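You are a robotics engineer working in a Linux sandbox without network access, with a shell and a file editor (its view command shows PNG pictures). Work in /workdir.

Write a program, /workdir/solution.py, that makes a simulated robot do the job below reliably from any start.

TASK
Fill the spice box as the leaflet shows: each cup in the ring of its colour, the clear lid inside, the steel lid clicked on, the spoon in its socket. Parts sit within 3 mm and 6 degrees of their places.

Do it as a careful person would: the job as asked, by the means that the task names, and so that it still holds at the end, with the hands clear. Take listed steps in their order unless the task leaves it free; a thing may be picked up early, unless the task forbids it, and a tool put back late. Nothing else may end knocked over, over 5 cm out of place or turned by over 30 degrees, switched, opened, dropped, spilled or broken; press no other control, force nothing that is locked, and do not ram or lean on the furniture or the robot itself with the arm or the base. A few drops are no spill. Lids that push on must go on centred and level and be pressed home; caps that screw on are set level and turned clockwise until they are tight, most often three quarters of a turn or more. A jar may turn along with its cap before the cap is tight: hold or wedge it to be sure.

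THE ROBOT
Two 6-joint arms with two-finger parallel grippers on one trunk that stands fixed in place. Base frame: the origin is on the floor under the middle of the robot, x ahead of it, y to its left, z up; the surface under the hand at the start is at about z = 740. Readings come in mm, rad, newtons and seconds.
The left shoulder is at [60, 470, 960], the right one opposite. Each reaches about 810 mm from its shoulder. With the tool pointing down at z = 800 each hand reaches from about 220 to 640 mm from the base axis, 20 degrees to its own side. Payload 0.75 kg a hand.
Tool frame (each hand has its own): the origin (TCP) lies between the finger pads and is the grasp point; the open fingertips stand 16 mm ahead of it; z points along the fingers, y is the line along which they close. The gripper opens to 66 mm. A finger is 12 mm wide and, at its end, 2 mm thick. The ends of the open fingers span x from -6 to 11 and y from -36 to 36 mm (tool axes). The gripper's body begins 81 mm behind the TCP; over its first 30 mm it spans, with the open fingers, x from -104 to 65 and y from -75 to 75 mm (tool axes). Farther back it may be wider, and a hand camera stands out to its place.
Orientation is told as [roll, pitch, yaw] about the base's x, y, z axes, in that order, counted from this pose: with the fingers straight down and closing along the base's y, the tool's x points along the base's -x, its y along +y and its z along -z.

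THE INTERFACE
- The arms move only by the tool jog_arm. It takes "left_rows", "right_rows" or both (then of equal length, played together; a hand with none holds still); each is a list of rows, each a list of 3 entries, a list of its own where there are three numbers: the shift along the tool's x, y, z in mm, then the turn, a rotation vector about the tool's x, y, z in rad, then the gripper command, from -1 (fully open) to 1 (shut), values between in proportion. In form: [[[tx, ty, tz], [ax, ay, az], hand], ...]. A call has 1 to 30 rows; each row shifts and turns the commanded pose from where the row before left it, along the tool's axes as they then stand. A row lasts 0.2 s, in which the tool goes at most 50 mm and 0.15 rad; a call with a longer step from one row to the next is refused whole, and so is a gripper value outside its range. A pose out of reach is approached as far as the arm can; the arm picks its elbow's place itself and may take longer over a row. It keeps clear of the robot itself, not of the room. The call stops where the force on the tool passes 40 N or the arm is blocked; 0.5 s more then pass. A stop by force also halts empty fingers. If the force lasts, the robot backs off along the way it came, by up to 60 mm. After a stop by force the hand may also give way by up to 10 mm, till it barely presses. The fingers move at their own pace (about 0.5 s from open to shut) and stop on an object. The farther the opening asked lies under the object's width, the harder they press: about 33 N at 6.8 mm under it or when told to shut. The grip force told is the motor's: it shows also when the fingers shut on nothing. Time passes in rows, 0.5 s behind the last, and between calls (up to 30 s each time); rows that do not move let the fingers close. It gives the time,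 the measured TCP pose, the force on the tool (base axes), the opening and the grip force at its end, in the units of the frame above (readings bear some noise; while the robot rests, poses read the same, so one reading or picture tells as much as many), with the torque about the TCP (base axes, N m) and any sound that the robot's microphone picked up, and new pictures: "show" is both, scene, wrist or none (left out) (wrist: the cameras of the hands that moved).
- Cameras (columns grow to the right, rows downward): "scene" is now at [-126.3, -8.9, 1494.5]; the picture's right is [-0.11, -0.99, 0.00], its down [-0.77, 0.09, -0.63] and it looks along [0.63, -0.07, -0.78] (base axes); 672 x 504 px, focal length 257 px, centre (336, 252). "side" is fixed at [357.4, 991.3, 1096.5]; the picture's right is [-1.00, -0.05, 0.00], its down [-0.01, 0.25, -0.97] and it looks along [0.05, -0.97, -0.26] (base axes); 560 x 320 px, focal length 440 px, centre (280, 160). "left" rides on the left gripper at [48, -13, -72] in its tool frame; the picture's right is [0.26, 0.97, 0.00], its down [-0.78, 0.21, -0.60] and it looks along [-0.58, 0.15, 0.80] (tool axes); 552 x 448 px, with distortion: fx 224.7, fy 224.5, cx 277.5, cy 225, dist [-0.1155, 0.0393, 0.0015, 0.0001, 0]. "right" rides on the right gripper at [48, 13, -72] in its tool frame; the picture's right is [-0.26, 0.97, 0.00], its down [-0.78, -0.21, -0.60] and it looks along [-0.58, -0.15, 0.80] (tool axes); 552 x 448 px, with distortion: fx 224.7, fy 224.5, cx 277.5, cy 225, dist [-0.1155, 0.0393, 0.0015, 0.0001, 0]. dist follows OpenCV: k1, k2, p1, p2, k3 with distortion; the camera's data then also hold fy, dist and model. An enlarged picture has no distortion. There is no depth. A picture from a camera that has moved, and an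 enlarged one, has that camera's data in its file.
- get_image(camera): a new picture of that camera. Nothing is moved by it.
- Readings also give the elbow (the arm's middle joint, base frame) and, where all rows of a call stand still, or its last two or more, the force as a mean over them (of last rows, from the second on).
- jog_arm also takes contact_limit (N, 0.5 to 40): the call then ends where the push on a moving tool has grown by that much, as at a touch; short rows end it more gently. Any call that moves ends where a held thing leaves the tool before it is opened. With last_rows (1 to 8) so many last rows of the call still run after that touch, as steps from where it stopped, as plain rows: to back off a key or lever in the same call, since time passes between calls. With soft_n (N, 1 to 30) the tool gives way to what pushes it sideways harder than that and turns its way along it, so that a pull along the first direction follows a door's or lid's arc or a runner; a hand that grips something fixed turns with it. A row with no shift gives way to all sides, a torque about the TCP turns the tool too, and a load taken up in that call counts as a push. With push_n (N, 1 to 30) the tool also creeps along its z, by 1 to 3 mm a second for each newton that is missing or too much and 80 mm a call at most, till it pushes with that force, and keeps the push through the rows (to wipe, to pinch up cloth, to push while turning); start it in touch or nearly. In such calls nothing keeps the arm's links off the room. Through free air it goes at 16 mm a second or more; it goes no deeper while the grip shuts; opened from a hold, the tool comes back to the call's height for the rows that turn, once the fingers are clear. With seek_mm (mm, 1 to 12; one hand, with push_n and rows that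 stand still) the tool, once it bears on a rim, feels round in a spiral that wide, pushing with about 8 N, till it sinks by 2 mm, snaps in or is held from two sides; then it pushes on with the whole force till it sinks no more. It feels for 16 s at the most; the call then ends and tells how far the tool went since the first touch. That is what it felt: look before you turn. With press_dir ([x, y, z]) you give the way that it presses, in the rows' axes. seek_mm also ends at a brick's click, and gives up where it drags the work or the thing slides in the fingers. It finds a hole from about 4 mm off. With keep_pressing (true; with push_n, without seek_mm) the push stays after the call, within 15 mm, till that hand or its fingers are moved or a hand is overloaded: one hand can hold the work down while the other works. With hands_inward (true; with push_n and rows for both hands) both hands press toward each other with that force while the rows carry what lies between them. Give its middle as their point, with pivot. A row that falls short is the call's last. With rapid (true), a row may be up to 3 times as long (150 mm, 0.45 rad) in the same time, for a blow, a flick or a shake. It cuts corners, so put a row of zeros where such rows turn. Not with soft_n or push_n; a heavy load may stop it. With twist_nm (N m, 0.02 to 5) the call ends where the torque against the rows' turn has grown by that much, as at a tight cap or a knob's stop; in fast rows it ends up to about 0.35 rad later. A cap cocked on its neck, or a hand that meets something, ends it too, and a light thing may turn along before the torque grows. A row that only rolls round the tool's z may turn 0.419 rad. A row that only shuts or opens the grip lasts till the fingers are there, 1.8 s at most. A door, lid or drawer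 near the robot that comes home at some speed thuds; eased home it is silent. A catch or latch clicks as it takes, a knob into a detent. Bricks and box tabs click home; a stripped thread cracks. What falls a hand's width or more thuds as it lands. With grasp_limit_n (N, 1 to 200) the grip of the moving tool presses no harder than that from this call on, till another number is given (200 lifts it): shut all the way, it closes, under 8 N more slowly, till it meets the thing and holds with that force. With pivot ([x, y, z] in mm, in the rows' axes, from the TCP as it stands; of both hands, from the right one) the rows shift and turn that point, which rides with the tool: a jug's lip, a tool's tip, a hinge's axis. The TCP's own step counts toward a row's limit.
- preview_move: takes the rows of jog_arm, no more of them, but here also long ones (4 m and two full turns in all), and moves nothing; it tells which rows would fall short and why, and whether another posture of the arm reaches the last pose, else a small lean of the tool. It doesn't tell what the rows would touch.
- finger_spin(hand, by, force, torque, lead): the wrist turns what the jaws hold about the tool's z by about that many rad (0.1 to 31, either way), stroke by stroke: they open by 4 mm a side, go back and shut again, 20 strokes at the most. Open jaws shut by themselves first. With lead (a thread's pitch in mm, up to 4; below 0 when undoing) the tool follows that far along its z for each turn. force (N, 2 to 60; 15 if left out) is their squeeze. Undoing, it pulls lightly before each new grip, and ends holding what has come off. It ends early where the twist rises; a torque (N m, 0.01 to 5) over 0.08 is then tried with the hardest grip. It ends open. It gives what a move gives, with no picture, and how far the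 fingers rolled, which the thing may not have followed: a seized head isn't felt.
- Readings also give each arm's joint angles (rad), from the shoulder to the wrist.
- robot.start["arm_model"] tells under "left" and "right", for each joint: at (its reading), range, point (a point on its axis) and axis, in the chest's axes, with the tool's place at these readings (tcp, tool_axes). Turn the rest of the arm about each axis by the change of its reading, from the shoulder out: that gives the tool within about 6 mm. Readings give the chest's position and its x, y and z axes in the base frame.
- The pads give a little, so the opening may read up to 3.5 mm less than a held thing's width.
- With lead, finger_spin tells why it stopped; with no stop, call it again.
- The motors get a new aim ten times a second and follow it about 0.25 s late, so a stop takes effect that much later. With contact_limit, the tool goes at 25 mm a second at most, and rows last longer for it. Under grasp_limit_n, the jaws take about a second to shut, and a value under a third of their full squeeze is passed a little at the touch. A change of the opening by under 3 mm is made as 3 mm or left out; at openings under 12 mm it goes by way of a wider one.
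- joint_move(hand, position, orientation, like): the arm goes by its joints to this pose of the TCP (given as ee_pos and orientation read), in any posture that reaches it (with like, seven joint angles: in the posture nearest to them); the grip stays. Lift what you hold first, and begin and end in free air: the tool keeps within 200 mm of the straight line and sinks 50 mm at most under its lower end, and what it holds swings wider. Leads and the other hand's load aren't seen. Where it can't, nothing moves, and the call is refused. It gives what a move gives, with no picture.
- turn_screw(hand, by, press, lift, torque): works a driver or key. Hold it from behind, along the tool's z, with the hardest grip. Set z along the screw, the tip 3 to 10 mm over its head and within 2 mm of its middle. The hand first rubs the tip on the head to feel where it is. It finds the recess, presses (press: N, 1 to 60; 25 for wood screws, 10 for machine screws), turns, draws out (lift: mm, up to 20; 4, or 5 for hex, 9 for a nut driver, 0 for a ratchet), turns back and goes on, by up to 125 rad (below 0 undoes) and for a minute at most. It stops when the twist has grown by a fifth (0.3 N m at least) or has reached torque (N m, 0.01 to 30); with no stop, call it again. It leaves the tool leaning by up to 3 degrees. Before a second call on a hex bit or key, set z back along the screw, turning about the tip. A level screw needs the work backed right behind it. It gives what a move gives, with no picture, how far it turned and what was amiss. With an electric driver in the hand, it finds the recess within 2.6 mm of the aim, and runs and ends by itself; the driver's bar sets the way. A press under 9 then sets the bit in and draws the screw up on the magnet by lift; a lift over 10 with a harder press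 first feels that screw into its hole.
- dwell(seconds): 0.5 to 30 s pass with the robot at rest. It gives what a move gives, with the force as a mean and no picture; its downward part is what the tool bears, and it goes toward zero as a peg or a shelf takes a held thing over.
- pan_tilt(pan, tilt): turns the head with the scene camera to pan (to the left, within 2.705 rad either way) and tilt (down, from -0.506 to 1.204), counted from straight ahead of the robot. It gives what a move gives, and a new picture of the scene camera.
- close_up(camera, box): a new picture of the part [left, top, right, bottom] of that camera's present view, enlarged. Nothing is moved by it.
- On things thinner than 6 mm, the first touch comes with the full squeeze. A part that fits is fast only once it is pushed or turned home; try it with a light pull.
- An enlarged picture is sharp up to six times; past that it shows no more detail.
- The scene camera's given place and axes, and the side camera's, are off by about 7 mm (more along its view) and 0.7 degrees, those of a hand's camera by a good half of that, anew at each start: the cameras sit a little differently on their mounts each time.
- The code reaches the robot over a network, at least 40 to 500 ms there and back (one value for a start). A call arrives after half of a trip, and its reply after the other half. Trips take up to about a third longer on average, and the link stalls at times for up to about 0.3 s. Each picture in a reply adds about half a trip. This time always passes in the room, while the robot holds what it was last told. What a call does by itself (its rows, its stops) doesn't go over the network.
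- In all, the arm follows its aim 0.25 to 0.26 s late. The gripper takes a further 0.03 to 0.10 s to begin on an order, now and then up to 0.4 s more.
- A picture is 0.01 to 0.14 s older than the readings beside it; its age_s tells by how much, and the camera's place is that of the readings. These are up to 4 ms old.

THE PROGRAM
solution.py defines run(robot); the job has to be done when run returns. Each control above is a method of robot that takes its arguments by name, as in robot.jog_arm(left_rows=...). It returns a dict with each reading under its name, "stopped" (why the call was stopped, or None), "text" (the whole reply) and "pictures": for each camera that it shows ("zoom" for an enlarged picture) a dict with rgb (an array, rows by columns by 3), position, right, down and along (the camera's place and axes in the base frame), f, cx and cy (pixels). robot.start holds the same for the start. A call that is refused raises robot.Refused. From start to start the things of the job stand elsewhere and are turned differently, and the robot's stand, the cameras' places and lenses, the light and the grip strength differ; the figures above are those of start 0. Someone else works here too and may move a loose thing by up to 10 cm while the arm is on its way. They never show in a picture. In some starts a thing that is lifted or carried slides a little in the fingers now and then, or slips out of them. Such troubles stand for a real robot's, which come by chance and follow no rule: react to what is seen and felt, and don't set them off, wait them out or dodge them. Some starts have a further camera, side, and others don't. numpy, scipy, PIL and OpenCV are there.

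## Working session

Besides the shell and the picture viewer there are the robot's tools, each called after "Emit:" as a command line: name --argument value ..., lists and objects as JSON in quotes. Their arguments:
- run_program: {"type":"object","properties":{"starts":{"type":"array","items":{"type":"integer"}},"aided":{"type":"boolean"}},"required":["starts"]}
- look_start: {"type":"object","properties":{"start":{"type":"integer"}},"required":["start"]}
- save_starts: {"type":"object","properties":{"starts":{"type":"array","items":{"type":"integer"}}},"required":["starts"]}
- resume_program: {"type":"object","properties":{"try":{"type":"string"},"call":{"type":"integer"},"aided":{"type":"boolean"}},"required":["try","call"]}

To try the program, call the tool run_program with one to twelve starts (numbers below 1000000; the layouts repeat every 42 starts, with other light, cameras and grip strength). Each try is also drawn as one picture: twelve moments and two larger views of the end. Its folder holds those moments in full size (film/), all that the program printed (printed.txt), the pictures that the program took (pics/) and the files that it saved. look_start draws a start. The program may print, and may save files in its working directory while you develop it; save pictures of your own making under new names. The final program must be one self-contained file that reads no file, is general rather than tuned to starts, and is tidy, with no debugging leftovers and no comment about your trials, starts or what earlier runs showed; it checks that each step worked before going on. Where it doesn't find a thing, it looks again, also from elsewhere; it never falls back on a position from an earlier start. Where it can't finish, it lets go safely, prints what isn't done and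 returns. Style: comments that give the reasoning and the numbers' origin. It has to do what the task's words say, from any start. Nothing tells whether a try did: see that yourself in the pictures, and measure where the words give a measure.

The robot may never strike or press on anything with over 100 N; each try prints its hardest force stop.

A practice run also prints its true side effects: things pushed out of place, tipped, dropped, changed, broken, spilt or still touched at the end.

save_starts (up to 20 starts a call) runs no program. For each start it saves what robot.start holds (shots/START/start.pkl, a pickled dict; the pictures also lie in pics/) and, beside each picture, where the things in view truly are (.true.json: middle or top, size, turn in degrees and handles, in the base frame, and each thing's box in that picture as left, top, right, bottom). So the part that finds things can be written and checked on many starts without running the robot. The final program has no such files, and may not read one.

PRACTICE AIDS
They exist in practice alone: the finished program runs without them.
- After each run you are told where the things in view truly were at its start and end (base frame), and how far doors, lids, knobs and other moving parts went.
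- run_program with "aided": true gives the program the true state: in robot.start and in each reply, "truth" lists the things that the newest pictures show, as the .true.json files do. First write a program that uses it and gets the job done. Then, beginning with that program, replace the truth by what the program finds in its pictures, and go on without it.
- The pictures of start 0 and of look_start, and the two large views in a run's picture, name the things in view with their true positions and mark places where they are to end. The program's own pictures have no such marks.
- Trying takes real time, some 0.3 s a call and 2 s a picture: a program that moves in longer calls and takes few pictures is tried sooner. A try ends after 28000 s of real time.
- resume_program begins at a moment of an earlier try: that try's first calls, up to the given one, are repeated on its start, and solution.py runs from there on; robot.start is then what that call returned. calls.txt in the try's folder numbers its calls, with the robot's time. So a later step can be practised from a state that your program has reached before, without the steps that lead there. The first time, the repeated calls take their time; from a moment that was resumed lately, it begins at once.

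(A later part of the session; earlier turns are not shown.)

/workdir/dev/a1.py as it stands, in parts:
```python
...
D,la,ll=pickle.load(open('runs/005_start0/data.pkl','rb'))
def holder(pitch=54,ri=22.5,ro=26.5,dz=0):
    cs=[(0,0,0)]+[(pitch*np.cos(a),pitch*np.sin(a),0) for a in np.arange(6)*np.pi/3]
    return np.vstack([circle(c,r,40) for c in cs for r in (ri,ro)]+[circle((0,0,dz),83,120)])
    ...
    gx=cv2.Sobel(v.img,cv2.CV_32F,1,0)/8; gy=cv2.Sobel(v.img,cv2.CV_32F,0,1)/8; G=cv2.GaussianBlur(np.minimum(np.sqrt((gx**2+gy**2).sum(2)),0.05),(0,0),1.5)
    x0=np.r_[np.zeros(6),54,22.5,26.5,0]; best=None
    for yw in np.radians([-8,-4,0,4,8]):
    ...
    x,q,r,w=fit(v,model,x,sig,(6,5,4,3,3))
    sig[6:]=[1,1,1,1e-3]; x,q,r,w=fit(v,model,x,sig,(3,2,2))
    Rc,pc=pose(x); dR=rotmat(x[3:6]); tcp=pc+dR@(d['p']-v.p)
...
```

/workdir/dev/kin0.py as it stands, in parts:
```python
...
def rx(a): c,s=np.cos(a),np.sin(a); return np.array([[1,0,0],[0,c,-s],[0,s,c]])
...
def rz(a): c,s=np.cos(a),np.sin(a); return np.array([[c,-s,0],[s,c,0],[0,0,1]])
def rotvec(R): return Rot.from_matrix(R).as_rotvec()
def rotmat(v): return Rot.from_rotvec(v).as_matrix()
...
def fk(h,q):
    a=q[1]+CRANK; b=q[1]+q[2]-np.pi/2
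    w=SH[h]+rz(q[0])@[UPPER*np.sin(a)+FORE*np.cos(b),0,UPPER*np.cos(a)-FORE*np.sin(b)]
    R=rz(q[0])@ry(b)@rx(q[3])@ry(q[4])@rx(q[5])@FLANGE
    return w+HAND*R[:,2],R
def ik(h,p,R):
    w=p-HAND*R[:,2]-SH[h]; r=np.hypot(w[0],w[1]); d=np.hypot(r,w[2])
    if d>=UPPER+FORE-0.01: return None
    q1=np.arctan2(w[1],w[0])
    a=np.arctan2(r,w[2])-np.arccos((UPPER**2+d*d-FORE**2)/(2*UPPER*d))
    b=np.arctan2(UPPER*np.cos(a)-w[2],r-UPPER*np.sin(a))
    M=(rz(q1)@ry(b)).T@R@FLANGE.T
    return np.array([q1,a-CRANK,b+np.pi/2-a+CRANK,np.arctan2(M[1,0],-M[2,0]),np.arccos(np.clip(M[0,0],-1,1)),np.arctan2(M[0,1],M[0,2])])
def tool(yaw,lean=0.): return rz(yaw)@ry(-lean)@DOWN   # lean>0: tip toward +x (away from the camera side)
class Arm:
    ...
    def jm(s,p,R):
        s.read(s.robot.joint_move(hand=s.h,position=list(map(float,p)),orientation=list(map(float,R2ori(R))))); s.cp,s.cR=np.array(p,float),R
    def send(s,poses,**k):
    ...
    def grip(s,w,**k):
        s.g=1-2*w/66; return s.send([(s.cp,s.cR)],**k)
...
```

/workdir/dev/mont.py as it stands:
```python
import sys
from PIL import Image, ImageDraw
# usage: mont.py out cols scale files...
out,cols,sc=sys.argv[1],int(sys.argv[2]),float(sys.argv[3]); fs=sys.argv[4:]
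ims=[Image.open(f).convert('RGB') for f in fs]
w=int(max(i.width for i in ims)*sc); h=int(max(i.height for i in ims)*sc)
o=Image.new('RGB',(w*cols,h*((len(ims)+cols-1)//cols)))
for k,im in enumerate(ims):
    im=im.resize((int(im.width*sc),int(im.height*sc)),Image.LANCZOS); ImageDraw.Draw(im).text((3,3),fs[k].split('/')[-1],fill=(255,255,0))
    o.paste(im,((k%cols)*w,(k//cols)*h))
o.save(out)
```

View /workdir/pics/m.png

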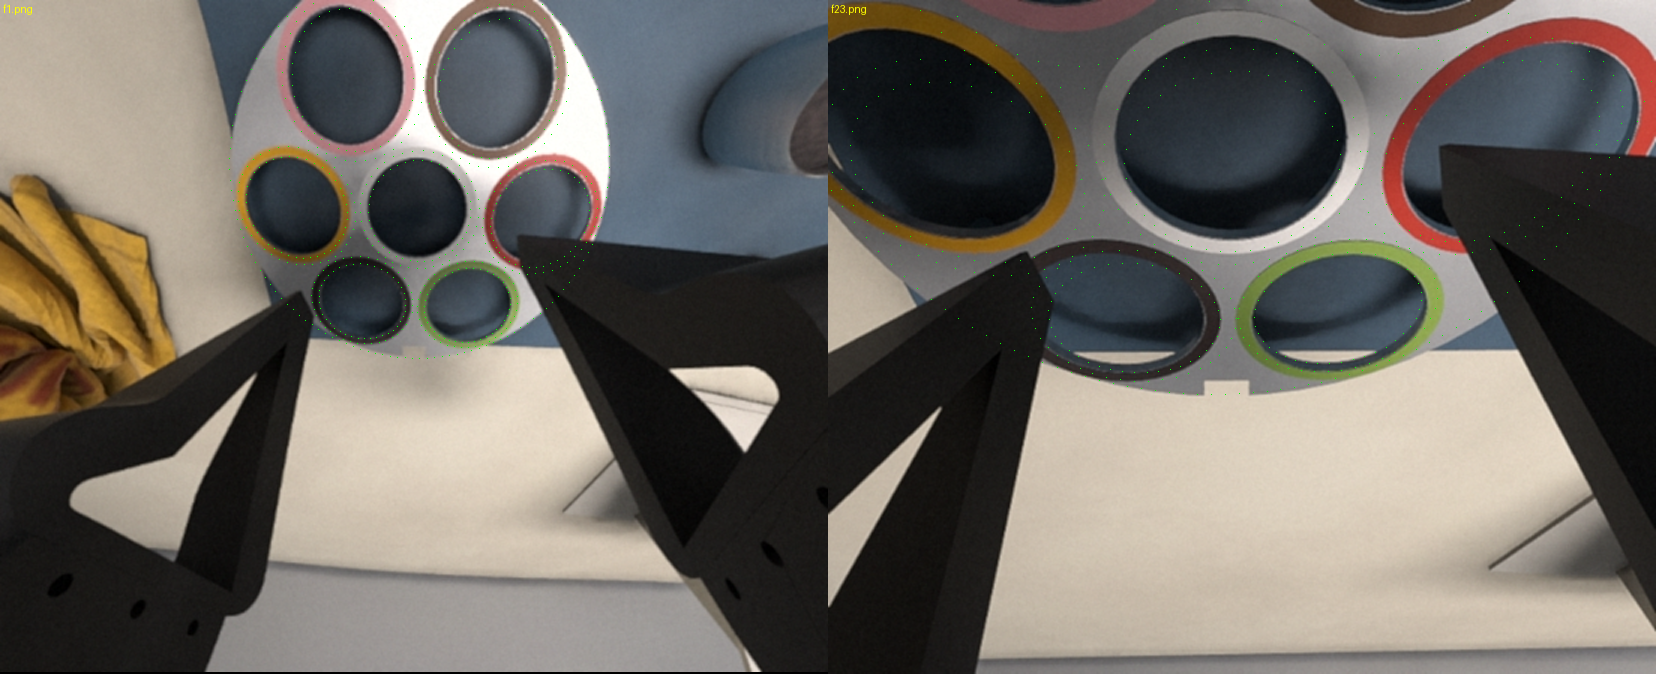

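```bash
cd /workdir; sed -i 's/pitch=54,ri=22.5,ro=26.5/pitch=56,ri=21.6,ro=26/; s/np.zeros(6),54,22.5,26.5,0/np.zeros(6),56,21.6,26,0/; s/sig\[6:\]=\[1,1,1,1e-3\]/sig[6:]=[1e-3,1,1,1e-3]/' dev/a1.py; python3 dev/a1.py; cat > dev/a2.py <<'E'
import sys; sys.path.insert(0,'/workdir/dev')
from vis0 import *
np.set_printoptions(precision=2,suppress=True,linewidth=170)
D,la,ll=pickle.load(open('runs/005_start0/data.pkl','rb'))
prev=None
for cp,cR,p,R,F,M,q in la[:30]:
    qc,qm=ik('right',cp,cR),ik('right',p,R)
    if prev is not None: print(np.sign(np.round(qm-prev,2)).astype(int),np.round((qc-qm)*1000,0),np.round(qm,2),np.round((qm-np.delete(q,2))*1000))
    prev=qm
E
python3 dev/a2.py
```

```text
0  [-0.   0.   0.3] dcam [2.45 3.13 1.69] dtcp [1.94 2.27 1.35] rot [-1.9   0.35  1.95] tool [ 1.78  0.89 -1.89] [56.   21.56 25.91] 0.91
1  [-0.   0.   0.3] dcam [2.14 2.83 1.86] dtcp [1.7  2.3  1.55] rot [-1.79  0.3   2.07] tool [ 1.65  0.81 -2.05] [56.   21.68 25.99] 0.88
2  [ 0.  -0.3  0.3] dcam [1.08 1.81 1.63] dtcp [0.29 3.22 0.89] rot [-1.68  0.39  2.5 ] tool [ 0.65  0.87 -2.84] [56.   21.74 26.02] 0.87
3  [0.  0.3 0.3] dcam [2.89 5.02 1.62] dtcp [2.65 2.94 1.69] rot [-1.84  0.26  1.54] tool [ 2.08  0.8  -0.92] [56.   21.61 25.95] 0.91
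4  [0.  0.  1.6] dcam [1.36 4.2  2.95] dtcp [-0.51  1.97  1.35] rot [-1.93  0.15  2.05] tool [-0.17  2.   -1.98] [56.   21.56 25.97] 0.95
5  [ 0.  -0.3  1.6] dcam [1.23 3.63 2.52] dtcp [-1.83  1.95  0.19] rot [-1.96  0.41  2.28] tool [-1.06  2.03 -1.99] [56.   21.6  25.97] 0.90
6  [0.  0.3 1.6] dcam [1.08 5.2  3.42] dtcp [0.38 2.57 2.6 ] rot [-1.96 -0.06  1.82] tool [ 0.52  2.   -1.69] [56.   21.49 25.88] 0.95
7  [ 0.  -0.   2.9] dcam [-0.12  3.58  2.09] dtcp [-0.97 -0.54  1.44] rot [-1.89  0.05  2.1 ] tool [-1.92  0.45 -2.02] [56.   21.59 25.97] 0.95
8  [0.  0.4 2.9] dcam [-0.27  4.32  1.65] dtcp [-0.81  0.93  1.21] rot [-1.93  0.02  2.21] tool [-0.8   0.49 -2.78] [56.   21.53 25.84] 0.92
9  [0.  0.  1.6] dcam [0.91 4.24 3.02] dtcp [-0.74  1.87  1.35] rot [-2.03  0.04  1.95] tool [-0.1   2.08 -1.9 ] [56.   21.41 25.83] 0.97
10  [-0.   0.   0.3] dcam [2.64 3.04 1.54] dtcp [2.13 2.11 1.19] rot [-1.93  0.34  1.92] tool [ 1.79  0.91 -1.87] [56.   21.52 25.91] 0.92
11  [-0.  -0.  -1.2] dcam [1.2  1.38 0.03] dtcp [ 2.56 -0.51  1.46] rot [-1.65  0.33  2.01] tool [ 0.91 -1.44 -1.99] [56.   21.63 25.91] 0.90
12  [-0.   0.3 -1.2] dcam [ 1.03  1.97 -1.44] dtcp [ 1.68 -0.54 -0.59] rot [-1.6   0.32  2.14] tool [ 1.45 -1.43 -1.76] [56.   21.56 25.81] 0.96
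13  [-0.  -0.  -2.4] dcam [-0.06  2.17  0.67] dtcp [ 0.78 -1.68  1.5 ] rot [-1.75  0.06  2.08] tool [-1.3  -1.26 -2.02] [56.   21.64 25.98] 0.93
14  [-0.   0.4 -2.4] dcam [-1.61  3.68 -1.63] dtcp [-1.93  0.36 -1.51] rot [-1.58  0.24  2.61] tool [ 0.13 -1.29 -2.77] [56.   21.51 25.8 ] 0.95
15  [-0.   0.  -1.2] dcam [ 1.77  1.45 -0.19] dtcp [ 3.04 -0.48  1.22] rot [-1.63  0.33  1.93] tool [ 0.89 -1.46 -1.88] [56.   21.56 25.94] 0.92
16  [0.  0.  0.3] dcam [2.2  3.15 1.68] dtcp [1.62 2.29 1.3 ] rot [-1.87  0.41  1.92] tool [ 1.73  0.93 -1.87] [56.   21.52 25.9 ] 0.93
17 back [0.  0.  0.3] dcam [2.45 2.89 1.68] dtcp [1.97 2.12 1.35] rot [-1.9   0.32  1.99] tool [ 1.76  0.86 -1.96] [56.   21.59 25.91] 0.92
18 back [0.  0.  0.3] dcam [2.42 3.   1.83] dtcp [1.83 2.19 1.43] rot [-1.92  0.41  1.99] tool [ 1.74  0.97 -1.96] [56.   21.58 25.96] 0.91
19 back [0.  0.  0.3] dcam [2.76 3.2  1.75] dtcp [2.13 2.37 1.34] rot [-1.91  0.43  2.03] tool [ 1.78  0.98 -1.96] [56.  21.6 25.9] 0.90
20 back [0.  0.  0.3] dcam [2.57 2.92 1.69] dtcp [2.   2.12 1.31] rot [-1.88  0.39  2.02] tool [ 1.74  0.94 -1.97] [56.   21.6  25.93] 0.91
21 back [0.  0.  0.3] dcam [2.43 3.1  1.98] dtcp [1.9  2.3  1.61] rot [-1.92  0.36  1.98] tool [ 1.76  0.92 -1.95] [56.   21.59 25.96] 0.91
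22 back [0.  0.1 0.3] dcam [2.94 2.99 1.74] dtcp [2.26 2.18 1.31] rot [-1.86  0.47  2.05] tool [ 1.74  1.   -1.96] [56.   21.61 25.92] 0.90
23 zoom [-0.  -0.3  0.3] dcam [1.06 2.75 1.52] dtcp [0.36 3.74 0.87] rot [-1.73  0.37  2.42] tool [ 0.88  0.86 -2.74] [56.   22.07 26.16] 0.79
[ 0  1  1  0 -1  0] [ 2. -5. -6.  0. -1.  0.] [ 0.28  0.64  1.34 -0.    1.17 -0.02] [-1. -2.  3. -0. -2.  1.]
[ 0 -1  1  1 -1 -1] [ -3. -30.   8.   1. -15.  -8.] [ 0.28  0.33  1.91  0.01  0.59 -0.02] [ 1. -2.  4. -4. -2.  6.]
[ 0  1 -1 -1  1  0] [  3.  -2. -34.  -0.  15.   5.] [ 0.28  0.98  0.71 -0.    1.77 -0.02] [ 0. -4.  7. -1. -5.  0.]
[ 0 -1  1  0 -1 -1] [ -2. -37.   2.   2.  -5.  -8.] [ 0.29  0.61  1.37 -0.    1.2  -1.31] [ 0. -3.  2.  0. -1.  1.]
[-1 -1  1  1 -1 -1] [ -0. -34.   3.  10.  -3. -10.] [ 0.1   0.57  1.46  0.32  1.14 -1.63] [ 0. -2.  1.  1. -1.  0.]
[ 1  1 -1 -1  1  1] [  0.  -8. -17.  -7.   4.   5.] [ 0.43  0.68  1.24 -0.27  1.37 -1.1 ] [ 1. -1.  3.  0. -1.  0.]
[-1 -1  1  1 -1 -1] [ -4. -30. -12.   5.  -2.  -5.] [ 0.29  0.6   1.38 -0.01  1.2  -2.61] [-0. -2.  3. -0. -0.  1.]
[ 1 -1  1 -1 -1  1] [  4. -31.   0.  -5.  -0.   3.] [ 0.43  0.36  1.87 -0.47  0.64 -2.13] [-0. -1.  2.  2. -1. -1.]
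[-1  1 -1  1  1  1] [ -2.  -9. -17.   5.  -0.   8.] [ 0.29  0.55  1.34 -0.    1.28 -1.32] [-0. -1.  1.  0.  1.  1.]
[ 0  1 -1  0  1  1] [ -3. -17.  -6.   3.  -9.   8.] [ 0.29  0.56  1.33 -0.    1.29 -0.02] [ 1. -1.  1. -1.  0.  2.]
[ 0  1  1  0 -1  1] [ -2. -11.   2.   4.  -6.   4.] [ 0.29  0.59  1.37 -0.    1.2   1.48] [ 0. -0.  1. -1.  0.  1.]
[-1  1 -1  1  1 -1] [ -3.  -9. -13.  11.  -0.  -9.] [0.13 0.64 1.32 0.29 1.3  1.24] [-0. -0.  0. -2.  1.  2.]
[ 1 -1  1 -1 -1  1] [  5. -18. -20.  -4.   5.   9.] [0.28 0.59 1.39 0.   1.19 2.67] [-0. -0.  2.  1.  0.  3.]
[-1 -1  1  1 -1 -1] [ -5. -29.   4.  19.  -8. -18.] [0.16 0.34 1.89 0.42 0.61 2.25] [ 1. -1. -0. -1.  1.  2.]
[ 1  1 -1 -1  1 -1] [  3.  -8. -17.  -3.  -2.  -4.] [0.28 0.55 1.34 0.   1.28 1.49] [-0. -1.  2. -0. -0.  1.]
[ 0  1 -1  0  0 -1] [  3. -14.  -7.  -2.  -5.  -6.] [ 0.28  0.55  1.33  0.    1.28 -0.01] [ 0. -2.  2. -0. -1. -0.]
[ 1  1  1  0 -1  1] [  3. -11.  10.  -0. -15.   8.] [0.32 0.57 1.35 0.   1.24 0.02] [-1. -1.  0.  0.  1.  1.]
[-1  0  0  0  0 -1] [  1. -12.   6.   0. -10.  -4.] [ 0.28  0.57  1.35 -0.    1.23 -0.01] [-0. -2.  1. -0. -1.  2.]
[-1  0  0  0  0 -1] [  1. -10.  -0.  -1.  -6.  -4.] [ 0.24  0.57  1.35  0.    1.23 -0.05] [-1. -2.  3.  1. -3.  1.]
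[1 0 0 0 0 1] [  5. -12.   1.  -2.  -6.  11.] [ 0.28  0.57  1.35  0.    1.23 -0.03] [ 0. -2.  4.  2. -3. -1.]
[ 0  1 -1  0  1  1] [  4.  -6. -18.  -1.  -6.   7.] [ 0.28  0.64  1.25  0.    1.28 -0.02] [-1. -1.  1.  1. -1.  1.]
[ 0 -1  1  0 -1  0] [  4. -40.   9.  -1. -10.   6.] [ 0.28  0.6   1.35  0.    1.23 -0.02] [-1. -0.  1.  1. -1.  1.]
[ 0 -1  1  0 -1  0] [  4. -37.   8.  -1.  -9.   6.] [ 0.28  0.53  1.46  0.    1.18 -0.02] [-1. -2.  4.  1. -4.  0.]
[ 0  1 -1  0  1  0] [  4.  -9. -15.  -1.  -4.   6.] [ 0.28  0.57  1.37  0.    1.23 -0.02] [-1. -1.  3.  1. -2.  1.]
[ 0  0 -1  0  1  0] [  3. -33. -11.   0.  -6.   5.] [ 0.28  0.57  1.34 -0.    1.28 -0.02] [-0. -1.  3. -0. -2.  2.]
[ 0  0  1  0 -1  0] [  3. -12.   8.  -1. -13.   6.] [ 0.28  0.57  1.35  0.    1.24 -0.02] [-1. -0.  2.  1.  0.  1.]
[ 0  1  1  0 -1  0] [  3.  -9.   3.  -1. -10.   5.] [ 0.28  0.6   1.38  0.    1.18 -0.02] [-0. -2.  2.  1. -1.  1.]
[ 0  0 -1  0  1  0] [  3. -35. -11.  -1.  -5.   5.] [ 0.28  0.6   1.37  0.    1.23 -0.02] [-0. -2. -0.  1.  1.  1.]
[ 0 -1  1  1 -1  0] [  2. -33.   5.   1. -14.  -1.] [ 0.28  0.51  1.72  0.01  0.65 -0.02] [-1. -3.  3.  1. -2. -1.]
```

```bash
cd /workdir; cat > dev/a3.py <<'E'
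import sys; sys.path.insert(0,'/workdir/dev')
from vis0 import *
from scipy.optimize import least_squares
np.set_printoptions(precision=2,suppress=True,linewidth=170)
O=pickle.load(open('dev/a1.pkl','rb'))[:23]
H=np.array([533,-332,769.]); C=np.array([48,13,-72.])
def res(x,mode):
    r=[]
    for k,p,R,tp,tR in O:
        q=ik('right',p,R)
        if mode=='joint': P,Q=fk('right',q+x[:6])
        else: P,Q=p+x[:3]*300,rotmat(x[3:6])@R
        pc=P+Q@(C+x[6:9]); Q=Q@rotmat(x[9:12]); 
        W=rz(x[15]); pm=H+x[12:15]+W@(tp+tR@C-H); Qm=W@tR
        r+=list(pc-pm)+list(np.degrees(rotvec(Q@Qm.T))*2.5)
    return np.r_[r,x[:6]/0.05*.2,x[6:9]/3*.2,x[9:12]/0.006*.2,x[12:15]/0.4*.2,x[15]/0.006*.2]
for mode in('joint','const'):
    s=least_squares(res,np.zeros(16),args=(mode,)); r=s.fun[:len(O)*6].reshape(-1,6)
    print(mode,np.degrees(s.x[:6]),s.x[6:9],np.degrees(s.x[9:12]),s.x[12:15],np.degrees(s.x[15]),'rms',r.std(0)/[1,1,1,2.5,2.5,2.5])
E
python3 dev/a3.py
```

```text
joint [ 0.73  0.14 -0.05 -1.84  0.64 -0.3 ] [-1.81  1.35 -2.41] [-0.01  0.15 -0.02] [-2.79 -0.77  0.08] -0.3049345365453631 rms [0.2  0.18 0.18 0.07 0.08 0.02]
const [ 0.14  0.12 -0.09 -1.81  0.2   3.5 ] [-1.76  1.21 -1.93] [0.01 0.17 0.09] [-0. -0.  0.] 1.3719113303231871 rms [0.46 0.49 0.79 0.06 0.09 0.21]
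```

```bash
cd /workdir; cat > dev/ctl0.py <<'E'
class Arm2(Arm):
    def __init__(s,robot,h,off=np.zeros(6)):
        Arm.__init__(s,robot,h); s.off=np.array(off)
        s.lag=np.array([[0,-15,-5,0,-3,0],[3.5,11,10,3,4,6]]).T*1e-3
        s.P=np.array([np.diag([a*a,b*b]) for a,b in zip([3,12,8,3,5,3],[2,5,5,2,2,3])])*1e-6
        s.dir=np.zeros(6); s.rec=[]
    @property
    def q(s): return ik(s.h,s.p,s.R)
    def true(s): return fk(s.h,s.q+s.off)
    def go(s,p,R,step=25,ang=0.1,hold=1,learn=True,**k):
        p=np.array(p,float); p0,R0=s.true(); v=rotvec(R0.T@R); q0=s.q
        n=int(max(1,np.ceil(np.linalg.norm(p-p0)/step),np.ceil(np.linalg.norm(v)/ang)))
        poses=[]; qp=q0; d=np.zeros(6)
        for i in range(1,n+1):
            q=ik(s.h,p0+(p-p0)*i/n,R0@rotmat(v*i/n))-s.off
            d=np.clip(d+(q-qp)/0.0005,-1,1); qp=q
            poses.append(fk(s.h,q+s.lag[:,0]+d*s.lag[:,1]))
        s.send(poses+poses[-1:]*hold,**k)
        qc=ik(s.h,s.cp,s.cR); q1=s.q
        s.rec.append((q0,q,q1,qc,d,s.lag.copy(),n))
        if learn:
            far=np.linalg.norm(p-p0)/100+np.linalg.norm(v)
            for j in range(6):
                s.P[j]+=np.diag([1,0.3])*([1,4,4,1.5,2,1.5][j]*1e-3)**2*(far+0.02)
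                if abs(d[j])<0.99: continue
                H=np.array([1,d[j]]); e=qc[j]-q1[j]-H@s.lag[j]
                K=s.P[j]@H/(H@s.P[j]@H+0.0006**2); s.lag[j]+=K*e; s.P[j]-=np.outer(K,H@s.P[j])
        return s.true()[0]-p
    def settle(s,p,R,tol=0.4,n=6,**k):
        E=[]
        for i in range(n):
            e=s.go(p,R,**k); E.append(np.round(e,1))
            if np.linalg.norm(e[:2])<tol and abs(e[2])<2*tol: break
        print(s.h[0],'settle',*E)
E
cat dev/kin0.py dev/ctl0.py > solution.py; cat >> solution.py <<'E'
def run(robot):
    T={t['name']:np.array(t['centre']) for t in robot.start['truth']}
    L,A=Arm2(robot,'left'),Arm2(robot,'right',np.radians([0.73+0.2,0.14,-0.05,-1.84,0.64,-0.3])); D=[]
    def shot(a,tag,box=None):
        r=robot.get_image(camera=a.h) if box is None else robot.close_up(camera=a.h,box=box)
        D.append(dict(tag=tag,h=a.h,pic=list(r['pictures'].values())[0],p=a.p,R=a.R,w=a.w,cp=a.cp,cR=a.cR))
    Z=[138,90,414,314]
    L.jm([300,400,950],tool(0)); A.jm([420,-520,900],tool(0))
    for w in (66,42,20,0):
        A.grip(w); L.grip(w); shot(A,'fing'); shot(A,'fing',Z); shot(L,'fing'); shot(L,'fing',Z)
    L.grip(50); A.grip(62)
    C=T['fennel cup']; R=tool(0.3)
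    A.settle([C[0],C[1],840],R); shot(A,'cup',Z); A.settle([C[0],C[1],812],R); shot(A,'cup',Z)
    A.settle([C[0],C[1],790],R,step=10); shot(A,'cup',Z); A.grip(0); print(A); shot(A,'cupheld',Z)
    A.settle([C[0],C[1],850],R,step=10); shot(A,'cupheld',Z)
    H=T['cup holder']; G=H+rz(np.radians(3))@[-48.5,28,0]
    A.settle([G[0],G[1],835],R); shot(A,'cupring'); A.settle([G[0],G[1],817],R); shot(A,'cupring',Z);  shot(A,'cupring')
    A.settle([G[0],G[1],850],R); A.settle([C[0],C[1],850],tool(0.3,0.4)); shot(A,'cuptilt',Z); A.settle([C[0],C[1],830],R); shot(A,'cupheld',Z)
    A.go([C[0],C[1],789],R,step=5); A.grip(60); A.go([C[0],C[1],860],R)
    # holder
    A.grip(36); G=H+rz(np.radians(3))@[0,28,0]; R=tool(np.radians(3))
    A.settle([G[0],G[1],810],R); A.settle([G[0],G[1],775],R,step=10); shot(A,'holdergrip'); A.grip(0); print(A); shot(A,'holdergrip')
    A.settle([G[0],G[1],850],R,step=10); shot(A,'holderheld'); print(A)
    r=robot.close_up(camera='scene',box=[340,180,440,255])
    A.go([G[0],G[1],774],R,step=10); A.grip(36); A.go([G[0],G[1],880],R)
    # spoon
    S=T['spice spoon']; R=tool(np.radians(93)); A.grip(30)
    A.settle([S[0],S[1],870],R); shot(A,'spoon',Z); A.settle([S[0],S[1],830],R,step=10); shot(A,'spoon',Z); A.grip(0); print(A); shot(A,'spoonheld',Z)
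    A.settle([S[0],S[1],900],R,step=10); shot(A,'spoonheld',Z); 
    A.settle([430,-60,900],tool(1.57)); A.settle([470,-76,890],tool(1.57)); shot(A,'socket',Z)
    robot.close_up(camera='scene',box=[300,190,370,255])
    A.go([350,-400,950],tool(0.5))
    for n,z in (('clear inner lid',772),('spice box lid',802)):
        P=T[n]; L.settle([P[0],P[1],z+50],tool(0)); shot(L,n,Z); L.settle([P[0],P[1],z],tool(0),step=10); L.grip(0); print(L)
        L.settle([P[0],P[1],z+60],tool(0),step=10); shot(L,n+'held'); shot(L,n+'held',Z)
        if z>800:
            L.go([P[0]-50,P[1],1000],tool(0)); L.go([P[0]-50,P[1],1080],rx(0.9)@tool(0)); 
            r=robot.get_image(camera='side'); r=robot.close_up(camera='side',box=[100,0,380,160]); L.go([P[0]-50,P[1],1000],tool(0))
        else:
            L.go([400,120,860],tool(0)); shot(L,n+'held')
        L.settle([P[0],P[1],z+30],tool(0)); L.go([P[0],P[1],z-1],tool(0),step=10); L.grip(50); L.go([P[0],P[1],z+80],tool(0))
    pickle.dump((D,A.rec,L.rec),open('data.pkl','wb'))
E
```

```text
(no output)
```

Emit:
run_program --starts '[0]' --aided true

```text
start 0: the program ran to its end; ended at 210 s after 201 calls; force stops 0; side effects: dabba spoon is still touched; picture: runs/006_start0/film.png
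truly, at the start (base frame, mm): spice box middle [490.0, 18.0, 768.0], turned -90.0 degrees; cup holder middle [533.0, -332.0, 759.0], turned -87.0 degrees; salt cup middle [401.0, -227.0, 770.0], turned -87.0 degrees; turmeric cup middle [309.0, -391.0, 770.0], turned -176.0 degrees; mustard seed cup middle [480.0, -190.0, 770.0], turned 95.0 degrees; fennel cup middle [394.0, -304.0, 770.0], turned -87.0 degrees; chilli powder cup middle [562.0, -145.0, 770.0], turned -87.0 degrees; cumin cup middle [390.0, -135.0, 770.0], turned -38.0 degrees; rock salt cup middle [300.0, -35.0, 761.0], turned -112.0 degrees; clear inner lid middle [373.0, 235.0, 759.0], turned -83.0 degrees; spice spoon middle [312.0, -151.0, 791.0], turned -87.0 degrees; spice box lid middle [505.0, 378.0, 774.0], turned -83.0 degrees; spice board middle [453.0, -270.0, 755.0], turned -87.0 degrees; lid board middle [442.0, 310.0, 744.0], turned -83.0 degrees
truly, at the end (base frame, mm): spice box middle [490.0, 18.0, 768.0], turned -90.0 degrees; cup holder middle [534.0, -342.0, 759.0], turned -81.0 degrees; salt cup middle [470.0, -248.0, 770.0], turned -86.0 degrees; turmeric cup middle [309.0, -391.0, 770.0], turned -176.0 degrees; mustard seed cup middle [480.0, -190.0, 770.0], turned 95.0 degrees; fennel cup middle [397.0, -305.0, 770.0], turned -85.0 degrees; chilli powder cup middle [563.0, -145.0, 770.0], turned -87.0 degrees; cumin cup middle [390.0, -135.0, 770.0], turned -38.0 degrees; rock salt cup middle [300.0, -35.0, 761.0], turned -112.0 degrees; clear inner lid middle [372.0, 233.0, 760.0], turned -83.0 degrees; spice spoon middle [361.0, -401.0, 920.0], turned -151.0 degrees; spice box lid middle [506.0, 377.0, 774.0], turned -79.0 degrees; lid board middle [442.0, 310.0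, 744.0], turned -83.0 degrees; spice board middle [453.0, -270.0, 755.0], turned -87.0 degrees; blue napkin middle [642.0, 618.0, 765.0], its own corners [[600.0, 626.0, 741.0], [638.0, 728.0, 741.0], [592.0, 637.0, 789.0], [707.0, 494.0, 743.0]], 21% lying open; yellow t-shirt middle [633.0, -591.0, 772.0], its own corners (two of the hem, then the upper outer ends) [[554.0, -595.0, 741.0], [626.0, -587.0, 741.0], [682.0, -689.0, 741.0], [578.0, -514.0, 741.0]], the middle of its top edge [717.0, -614.0, 745.0], 21% lying open
.1]
r settle [-0.1 -1.5 -0.5] [1.2 0.7 1.8] [-2.4 -0.5 -3.5] [-1.9  0.3 -1.1] [-0.5 -0.8  0.6] [-0.1 -0.3  0.6]
r settle [2.1 1.9 1.6] [-0.7  0.8 -0.9] [-1.2 -1.2 -2. ] [-0.8 -0.1 -0.6] [-0.2 -0.3  0.3]
r settle [-0.1 -0.4 -1.6] [0.  0.3 0.6]
r settle [2.2 0.2 4.7] [-0.1  0.2  0.5]
r settle [-1.   1.5 -1.4] [-0.5 -0.1 -0.6] [ 0.5 -0.4  0. ] [-0.3  0.7 -0.4] [ 0.1  0.2 -0.2]
r settle [-0.5 -0.6 -2.2] [-0.9  0.4 -2.5] [-0.2  0.4 -2. ] [-0.8 -0.2 -1.5] [ 0.4 -0.1  0. ] [-0.5 -0.2 -0.1]
r settle [1.4 0.7 3.4] [-1.9 -0.5 -1.8] [ 0.2  0.2 -0.2]
t=86.8 p=[ 535.3 -305.8  776.2] o=[ 0.031 -0.008  0.017] cmd=[ 545.4 -301.8  796.4] F=[1.4 0.4 0. ] w=12.6 g=32.8
STOP stopped in row 7 (right hand): the held thing left the tool; the commanded pose is now the measured one
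r settle [  1.4  -0.6 -18.2] [ -4.6  -2.2 -12.5] [-1.3 -0.4 -0.9] [ 0.1  0.  -7.4] [-4.  -1.8 -3. ] [ 4.   1.  -0.4]
t=94.8 p=[ 538.5 -304.5  850.7] o=[ 0.037 -0.019  0.019] cmd=[ 547.3 -300.6  888.5] F=[-8.4 -2.6 -0.1] w=0.0 g=23.4
r settle [-0.7  1.  -3.1] [0.5 2.4 4.3] [-0.4 -0.9 -5.2] [ 0.4 -0.3  0.3] [-0.3 -1.5 -0.6] [0.3 0.5 0.5]
r settle [ 1.7  1.7 -0.2] [-0.  -0.3 -3.3] [1.3 1.1 2.2] [ 0.   0.3 -0.1]
t=116.8 p=[ 313.4 -149.3  830.1] o=[ 0.01  -0.026  1.586] cmd=[ 316.9 -144.8  859.9] F=[1.2 1.4 6.6] w=4.5 g=33.0
r settle [-2.2 -3.2  1.3] [ 0.6 -0.4  2.7] [0.4 0.6 1.2] [-1.4 -1.9 -3.3] [ 0.  -0.2 -1.2] [ 0.1 -0.3  0.6]
r settle [-2.2 -2.8  1.1] [ 0.4 -1.1  0. ] [0.6 0.9 0.6] [-2.7 -2.3 -4.4] [-0.2 -1.1 -0.3] [ 0.7 -0.2  0.7]
r settle [ 0.1 -3.5 -1.1] [-0.9  1.8  0.5] [-0.4 -0.1 -1.1] [-1.9  0.3 -0.3] [-0.2  1.2  1.1] [0.6 1.1 0.5]
l settle [ 1.  -0.1 -1.8] [-0.9  0.3 -1.5] [ 0.8 -0.8  1.4] [-1.5  1.6  0. ] [-1.5  1.4 -1.6] [ 1.1 -0.7  0.8]
l settle [ 1.  -0.3  0.5] [-1.   0.9 -0.8] [ 0.3 -0.   0.5]
t=155.6 p=[373.  235.4 772.8] o=[ 0.003  0.    -0.002] cmd=[381.4 227.2 787.1] F=[-1.1  1.2 -0.5] w=18.9 g=33.0
l settle [-1.4  1.5 -1.5] [ 0.2 -0.3  0.6]
l settle [ 1.5 -1.6  1. ] [1.3 0.  0.1] [-1.6  1.5  0.4] [ 2.2 -1.9  1. ] [-0.2 -0.3  0. ]
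l settle [ 0.4  1.9 -2.7] [-0.5 -0.5 -0.9] [ 0.5 -1.   1. ] [-0.  -0.6  1. ] [ 0.  -0.5  0. ] [-0.7  0.  -0.1]
l settle [-0.3 -0.1 -0.2]
t=182.5 p=[504.6 378.1 801.3] o=[ 0.003  0.005 -0.   ] cmd=[507.1 378.4 805.4] F=[ 0.3 -1.5  4.7] w=24.9 g=33.2
l settle [-1.4  1.  -3.9] [-0.5  1.   0. ] [-0.4  0.5  0.3] [-0.7 -0.4 -0.9] [-0.5  0.6  0.5] [0.5 0.3 0.8]
l settle [-1.1  0.9 -0.8] [0.7 1.3 0. ] [-0.9  0.4  0.6] [ 1.4 -0.7  0.4] [ 1.1 -0.5  0.1] [-0.6 -0.1 -0.2]
```

```bash
cd /workdir; d=$(ls -d runs/* | tail -1); cat $d/printed.txt | cut -c1-200; ls $d/pics/*.png | wc -l;  python3 dev/mont.py pics/m.png 4 0.75 $(ls $d/pics/*.png | tail -n +21 | head -16)
```

```text
r settle [ 0.   0.2 -1.5] [0.3 0.1 0.9] [-1.6 -1.7 -0.5] [ 0.2 -0.2  0.4]
r settle [ 0.9 -0.2  0.3] [-1.3 -0.2 -0.9] [-0.3  0.7  0.2] [-0.2  0.4  0.3] [ 0.4 -0.5  0.5] [ 0.5 -1.1 -0.2]
r settle [-0.3 -1.   1.2] [-0.8  0.2 -0.9] [1.  1.  0.6] [2.  0.1 0.8] [-1.4 -0.4 -0.7] [ 0.2 -0.4 -0.1]
t=37.6 p=[ 397.4 -304.8  791. ] o=[ 0.022 -0.01   0.253] cmd=[ 405.5 -300.6  800.1] F=[-2.6 -0.2  0.4] w=40.5 g=32.7
r settle [-0.5  0.2 -0.4] [ 0.  -0.6 -0.5] [ 0.3  0.1 -0.9] [-0.3 -0.3  0. ] [-0.2  0.6  0.2] [-0.1  0.4 -0.1]
r settle [-0.1 -1.5 -0.5] [1.2 0.7 1.8] [-2.4 -0.5 -3.5] [-1.9  0.3 -1.1] [-0.5 -0.8  0.6] [-0.1 -0.3  0.6]
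r settle [2.1 1.9 1.6] [-0.7  0.8 -0.9] [-1.2 -1.2 -2. ] [-0.8 -0.1 -0.6] [-0.2 -0.3  0.3]
r settle [-0.1 -0.4 -1.6] [0.  0.3 0.6]
r settle [2.2 0.2 4.7] [-0.1  0.2  0.5]
r settle [-1.   1.5 -1.4] [-0.5 -0.1 -0.6] [ 0.5 -0.4  0. ] [-0.3  0.7 -0.4] [ 0.1  0.2 -0.2]
r settle [-0.5 -0.6 -2.2] [-0.9  0.4 -2.5] [-0.2  0.4 -2. ] [-0.8 -0.2 -1.5] [ 0.4 -0.1  0. ] [-0.5 -0.2 -0.1]
r settle [1.4 0.7 3.4] [-1.9 -0.5 -1.8] [ 0.2  0.2 -0.2]
t=86.8 p=[ 535.3 -305.8  776.2] o=[ 0.031 -0.008  0.017] cmd=[ 545.4 -301.8  796.4] F=[1.4 0.4 0. ] w=12.6 g=32.8
STOP stopped in row 7 (right hand): the held thing left the tool; the commanded pose is now the measured one
r settle [  1.4  -0.6 -18.2] [ -4.6  -2.2 -12.5] [-1.3 -0.4 -0.9] [ 0.1  0.  -7.4] [-4.  -1.8 -3. ] [ 4.   1.  -0.4]
t=94.8 p=[ 538.5 -304.5  850.7] o=[ 0.037 -0.019  0.019] cmd=[ 547.3 -300.6  888.5] F=[-8.4 -2.6 -0.1] w=0.0 g=23.4
r settle [-0.7  1.  -3.1] [0.5 2.4 4.3] [-0.4 -0.9 -5.2] [ 0.4 -0.3  0.3] [-0.3 -1.5 -0.6] [0.3 0.5 0.5]
r settle [ 1.7  1.7 -0.2] [-0.  -0.3 -3.3] [1.3 1.1 2.2] [ 0.   0.3 -0.1]
t=116.8 p=[ 313.4 -149.3  830.1] o=[ 0.01  -0.026  1.586] cmd=[ 316.9 -144.8  859.9] F=[1.2 1.4 6.6] w=4.5 g=33.0
r settle [-2.2 -3.2  1.3] [ 0.6 -0.4  2.7] [0.4 0.6 1.2] [-1.4 -1.9 -3.3] [ 0.  -0.2 -1.2] [ 0.1 -0.3  0.6]
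r settle [-2.2 -2.8  1.1] [ 0.4 -1.1  0. ] [0.6 0.9 0.6] [-2.7 -2.3 -4.4] [-0.2 -1.1 -0.3] [ 0.7 -0.2  0.7]
r settle [ 0.1 -3.5 -1.1] [-0.9  1.8  0.5] [-0.4 -0.1 -1.1] [-1.9  0.3 -0.3] [-0.2  1.2  1.1] [0.6 1.1 0.5]
l settle [ 1.  -0.1 -1.8] [-0.9  0.3 -1.5] [ 0.8 -0.8  1.4] [-1.5  1.6  0. ] [-1.5  1.4 -1.6] [ 1.1 -0.7  0.8]
l settle [ 1.  -0.3  0.5] [-1.   0.9 -0.8] [ 0.3 -0.   0.5]
t=155.6 p=[373.  235.4 772.8] o=[ 0.003  0.    -0.002] cmd=[381.4 227.2 787.1] F=[-1.1  1.2 -0.5] w=18.9 g=33.0
l settle [-1.4  1.5 -1.5] [ 0.2 -0.3  0.6]
l settle [ 1.5 -1.6  1. ] [1.3 0.  0.1] [-1.6  1.5  0.4] [ 2.2 -1.9  1. ] [-0.2 -0.3  0. ]
l settle [ 0.4  1.9 -2.7] [-0.5 -0.5 -0.9] [ 0.5 -1.   1. ] [-0.  -0.6  1. ] [ 0.  -0.5  0. ] [-0.7  0.  -0.1]
l settle [-0.3 -0.1 -0.2]
t=182.5 p=[504.6 378.1 801.3] o=[ 0.003  0.005 -0.   ] cmd=[507.1 378.4 805.4] F=[ 0.3 -1.5  4.7] w=24.9 g=33.2
l settle [-1.4  1.  -3.9] [-0.5  1.   0. ] [-0.4  0.5  0.3] [-0.7 -0.4 -0.9] [-0.5  0.6  0.5] [0.5 0.3 0.8]
l settle [-1.1  0.9 -0.8] [0.7 1.3 0. ] [-0.9  0.4  0.6] [ 1.4 -0.7  0.4] [ 1.1 -0.5  0.1] [-0.6 -0.1 -0.2]
49
```

View /workdir/pics/m.png

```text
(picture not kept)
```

```bash
cd /workdir; d=runs/006_start0; python3 dev/mont.py pics/m.png 4 0.62 $(ls $d/pics/*.png | tail -n +37); cat > dev/a4.py <<'E'
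import sys; sys.path.insert(0,'/workdir/dev')
from kin0 import *
np.set_printoptions(precision=1,suppress=True,linewidth=170)
D,ra,rl=pickle.load(open('runs/006_start0/data.pkl','rb'))
for q0,q,q1,qc,d,lag,n in ra[:22]:
    print(n,' | '.join(f"{(q[j]-q0[j])*1e3:6.1f} {(q1[j]-q0[j])*1e3:6.1f} {(qc[j]-q1[j])*1e3:5.1f}" for j in (0,1,2,3,4)))
E
python3 dev/a4.py
```

```text
9  582.2  582.4   3.4 |  116.2  116.6  -4.4 |   30.5   36.3 -20.8 |   30.4   31.3   2.2 | -185.9 -198.1   5.3
1   -0.1   -0.1  -1.2 |   -0.4    0.0 -25.0 |   -5.8  -10.5 -16.1 |   -0.8   -0.9  -3.3 |   12.3   19.7   1.7
1   -0.1   -0.9   0.2 |   -0.4   -1.6 -23.8 |    4.7    8.6   0.2 |    0.1   -3.0   2.9 |   -7.4   -3.4   1.0
1    0.8    0.1   4.1 |    1.2    3.1  -6.4 |   -3.9   -8.9 -12.3 |    3.1    3.5   1.8 |   -4.0    4.2  -5.9
2    0.7   -0.2   4.8 |   60.8   63.5  -8.8 |   25.5   19.4   7.5 |   -0.4   -2.1  -1.2 |  -91.5  -84.3  -9.7
1    1.0    2.8   2.5 |   -2.6   -3.6 -27.6 |    6.1   11.9   1.4 |    1.7   -0.7   4.3 |   -7.2  -12.3  -3.4
1   -1.9   -1.5  -3.8 |    1.0   -0.3  -7.4 |   -5.8   -4.4 -13.9 |    2.4    6.7  -0.5 |    5.1    3.0   0.2
1   -0.3    0.1  -3.1 |    1.3    0.3  -6.6 |   -1.4   -1.0 -14.2 |   -4.2   -2.6  -5.2 |    2.1    2.0  -0.0
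1   -0.5   -2.8  -1.2 |    1.0   -0.6  -5.2 |   -0.4    0.1 -12.1 |   -1.6   -0.2  -6.3 |    0.0   -0.5  -2.1
1    2.3    3.0   2.9 |    1.6    3.1  -7.3 |   -0.4   -2.4 -11.3 |   -1.4  -11.9   4.9 |    0.5    3.6  -3.2
3   -0.7   -0.1  -4.5 |   51.9   46.1  -1.1 |   12.0   16.6  -1.9 |   10.5    3.1  10.0 |  -66.5  -68.0  -4.8
1   -0.6   -1.9  -3.0 |    5.8    7.1  -2.8 |   -4.6   -2.6 -18.1 |    7.4   15.0   0.6 |    1.4   -1.0   1.0
1    1.3    1.1   3.5 |   -1.4   -0.0 -26.1 |   -2.0   -7.4 -12.6 |   -7.6   -3.8  -4.5 |    2.4    5.8  -2.8
1    0.2   -0.3   1.5 |   -1.3   -1.4 -25.9 |    5.4    1.6   3.6 |   -3.8   -8.7   1.4 |   -3.3   -4.2  -4.4
1    0.5    0.5   3.5 |    0.1    0.2 -12.4 |    3.8    7.1  -0.2 |    4.8    7.0   2.3 |    0.9    1.1  -1.5
1    0.0   -0.7   1.0 |   -0.1   -0.8 -15.7 |   -3.3   -1.5 -16.2 |   -2.2   -3.0  -0.4 |   -0.2   -3.4  -0.7
6    0.2    0.7   0.6 | -136.9 -140.2 -22.6 |  -39.3  -32.3 -23.0 |    2.3    3.5   2.1 |  177.2  167.4   8.4
1   -0.5   -1.6  -2.7 |    3.4    8.2  -5.6 |   -7.0  -12.6 -17.2 |   -1.2   -2.1  -0.4 |    9.8   19.0  -1.7
1    1.0    1.6   3.2 |   -4.8   -0.5 -27.2 |    5.6    2.5   1.9 |    0.9   -1.1   4.4 |   -9.2   -7.2  -5.0
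1   -0.6   -0.4  -3.2 |   -4.3   -5.9 -24.9 |    3.2    5.5  -0.5 |    2.0    0.4   5.2 |   -2.1   -3.7  -3.1
1   -0.2    0.4  -1.9 |    1.5    0.7  -5.0 |   -2.3   -1.9 -19.6 |    1.6    3.9   2.1 |    1.6    0.9   3.0
1   -0.6   -0.3  -3.5 |    0.8    1.7  -6.0 |   -0.4   -1.5 -17.2 |   -2.3   -0.8  -1.9 |    0.7    1.9   1.6
```

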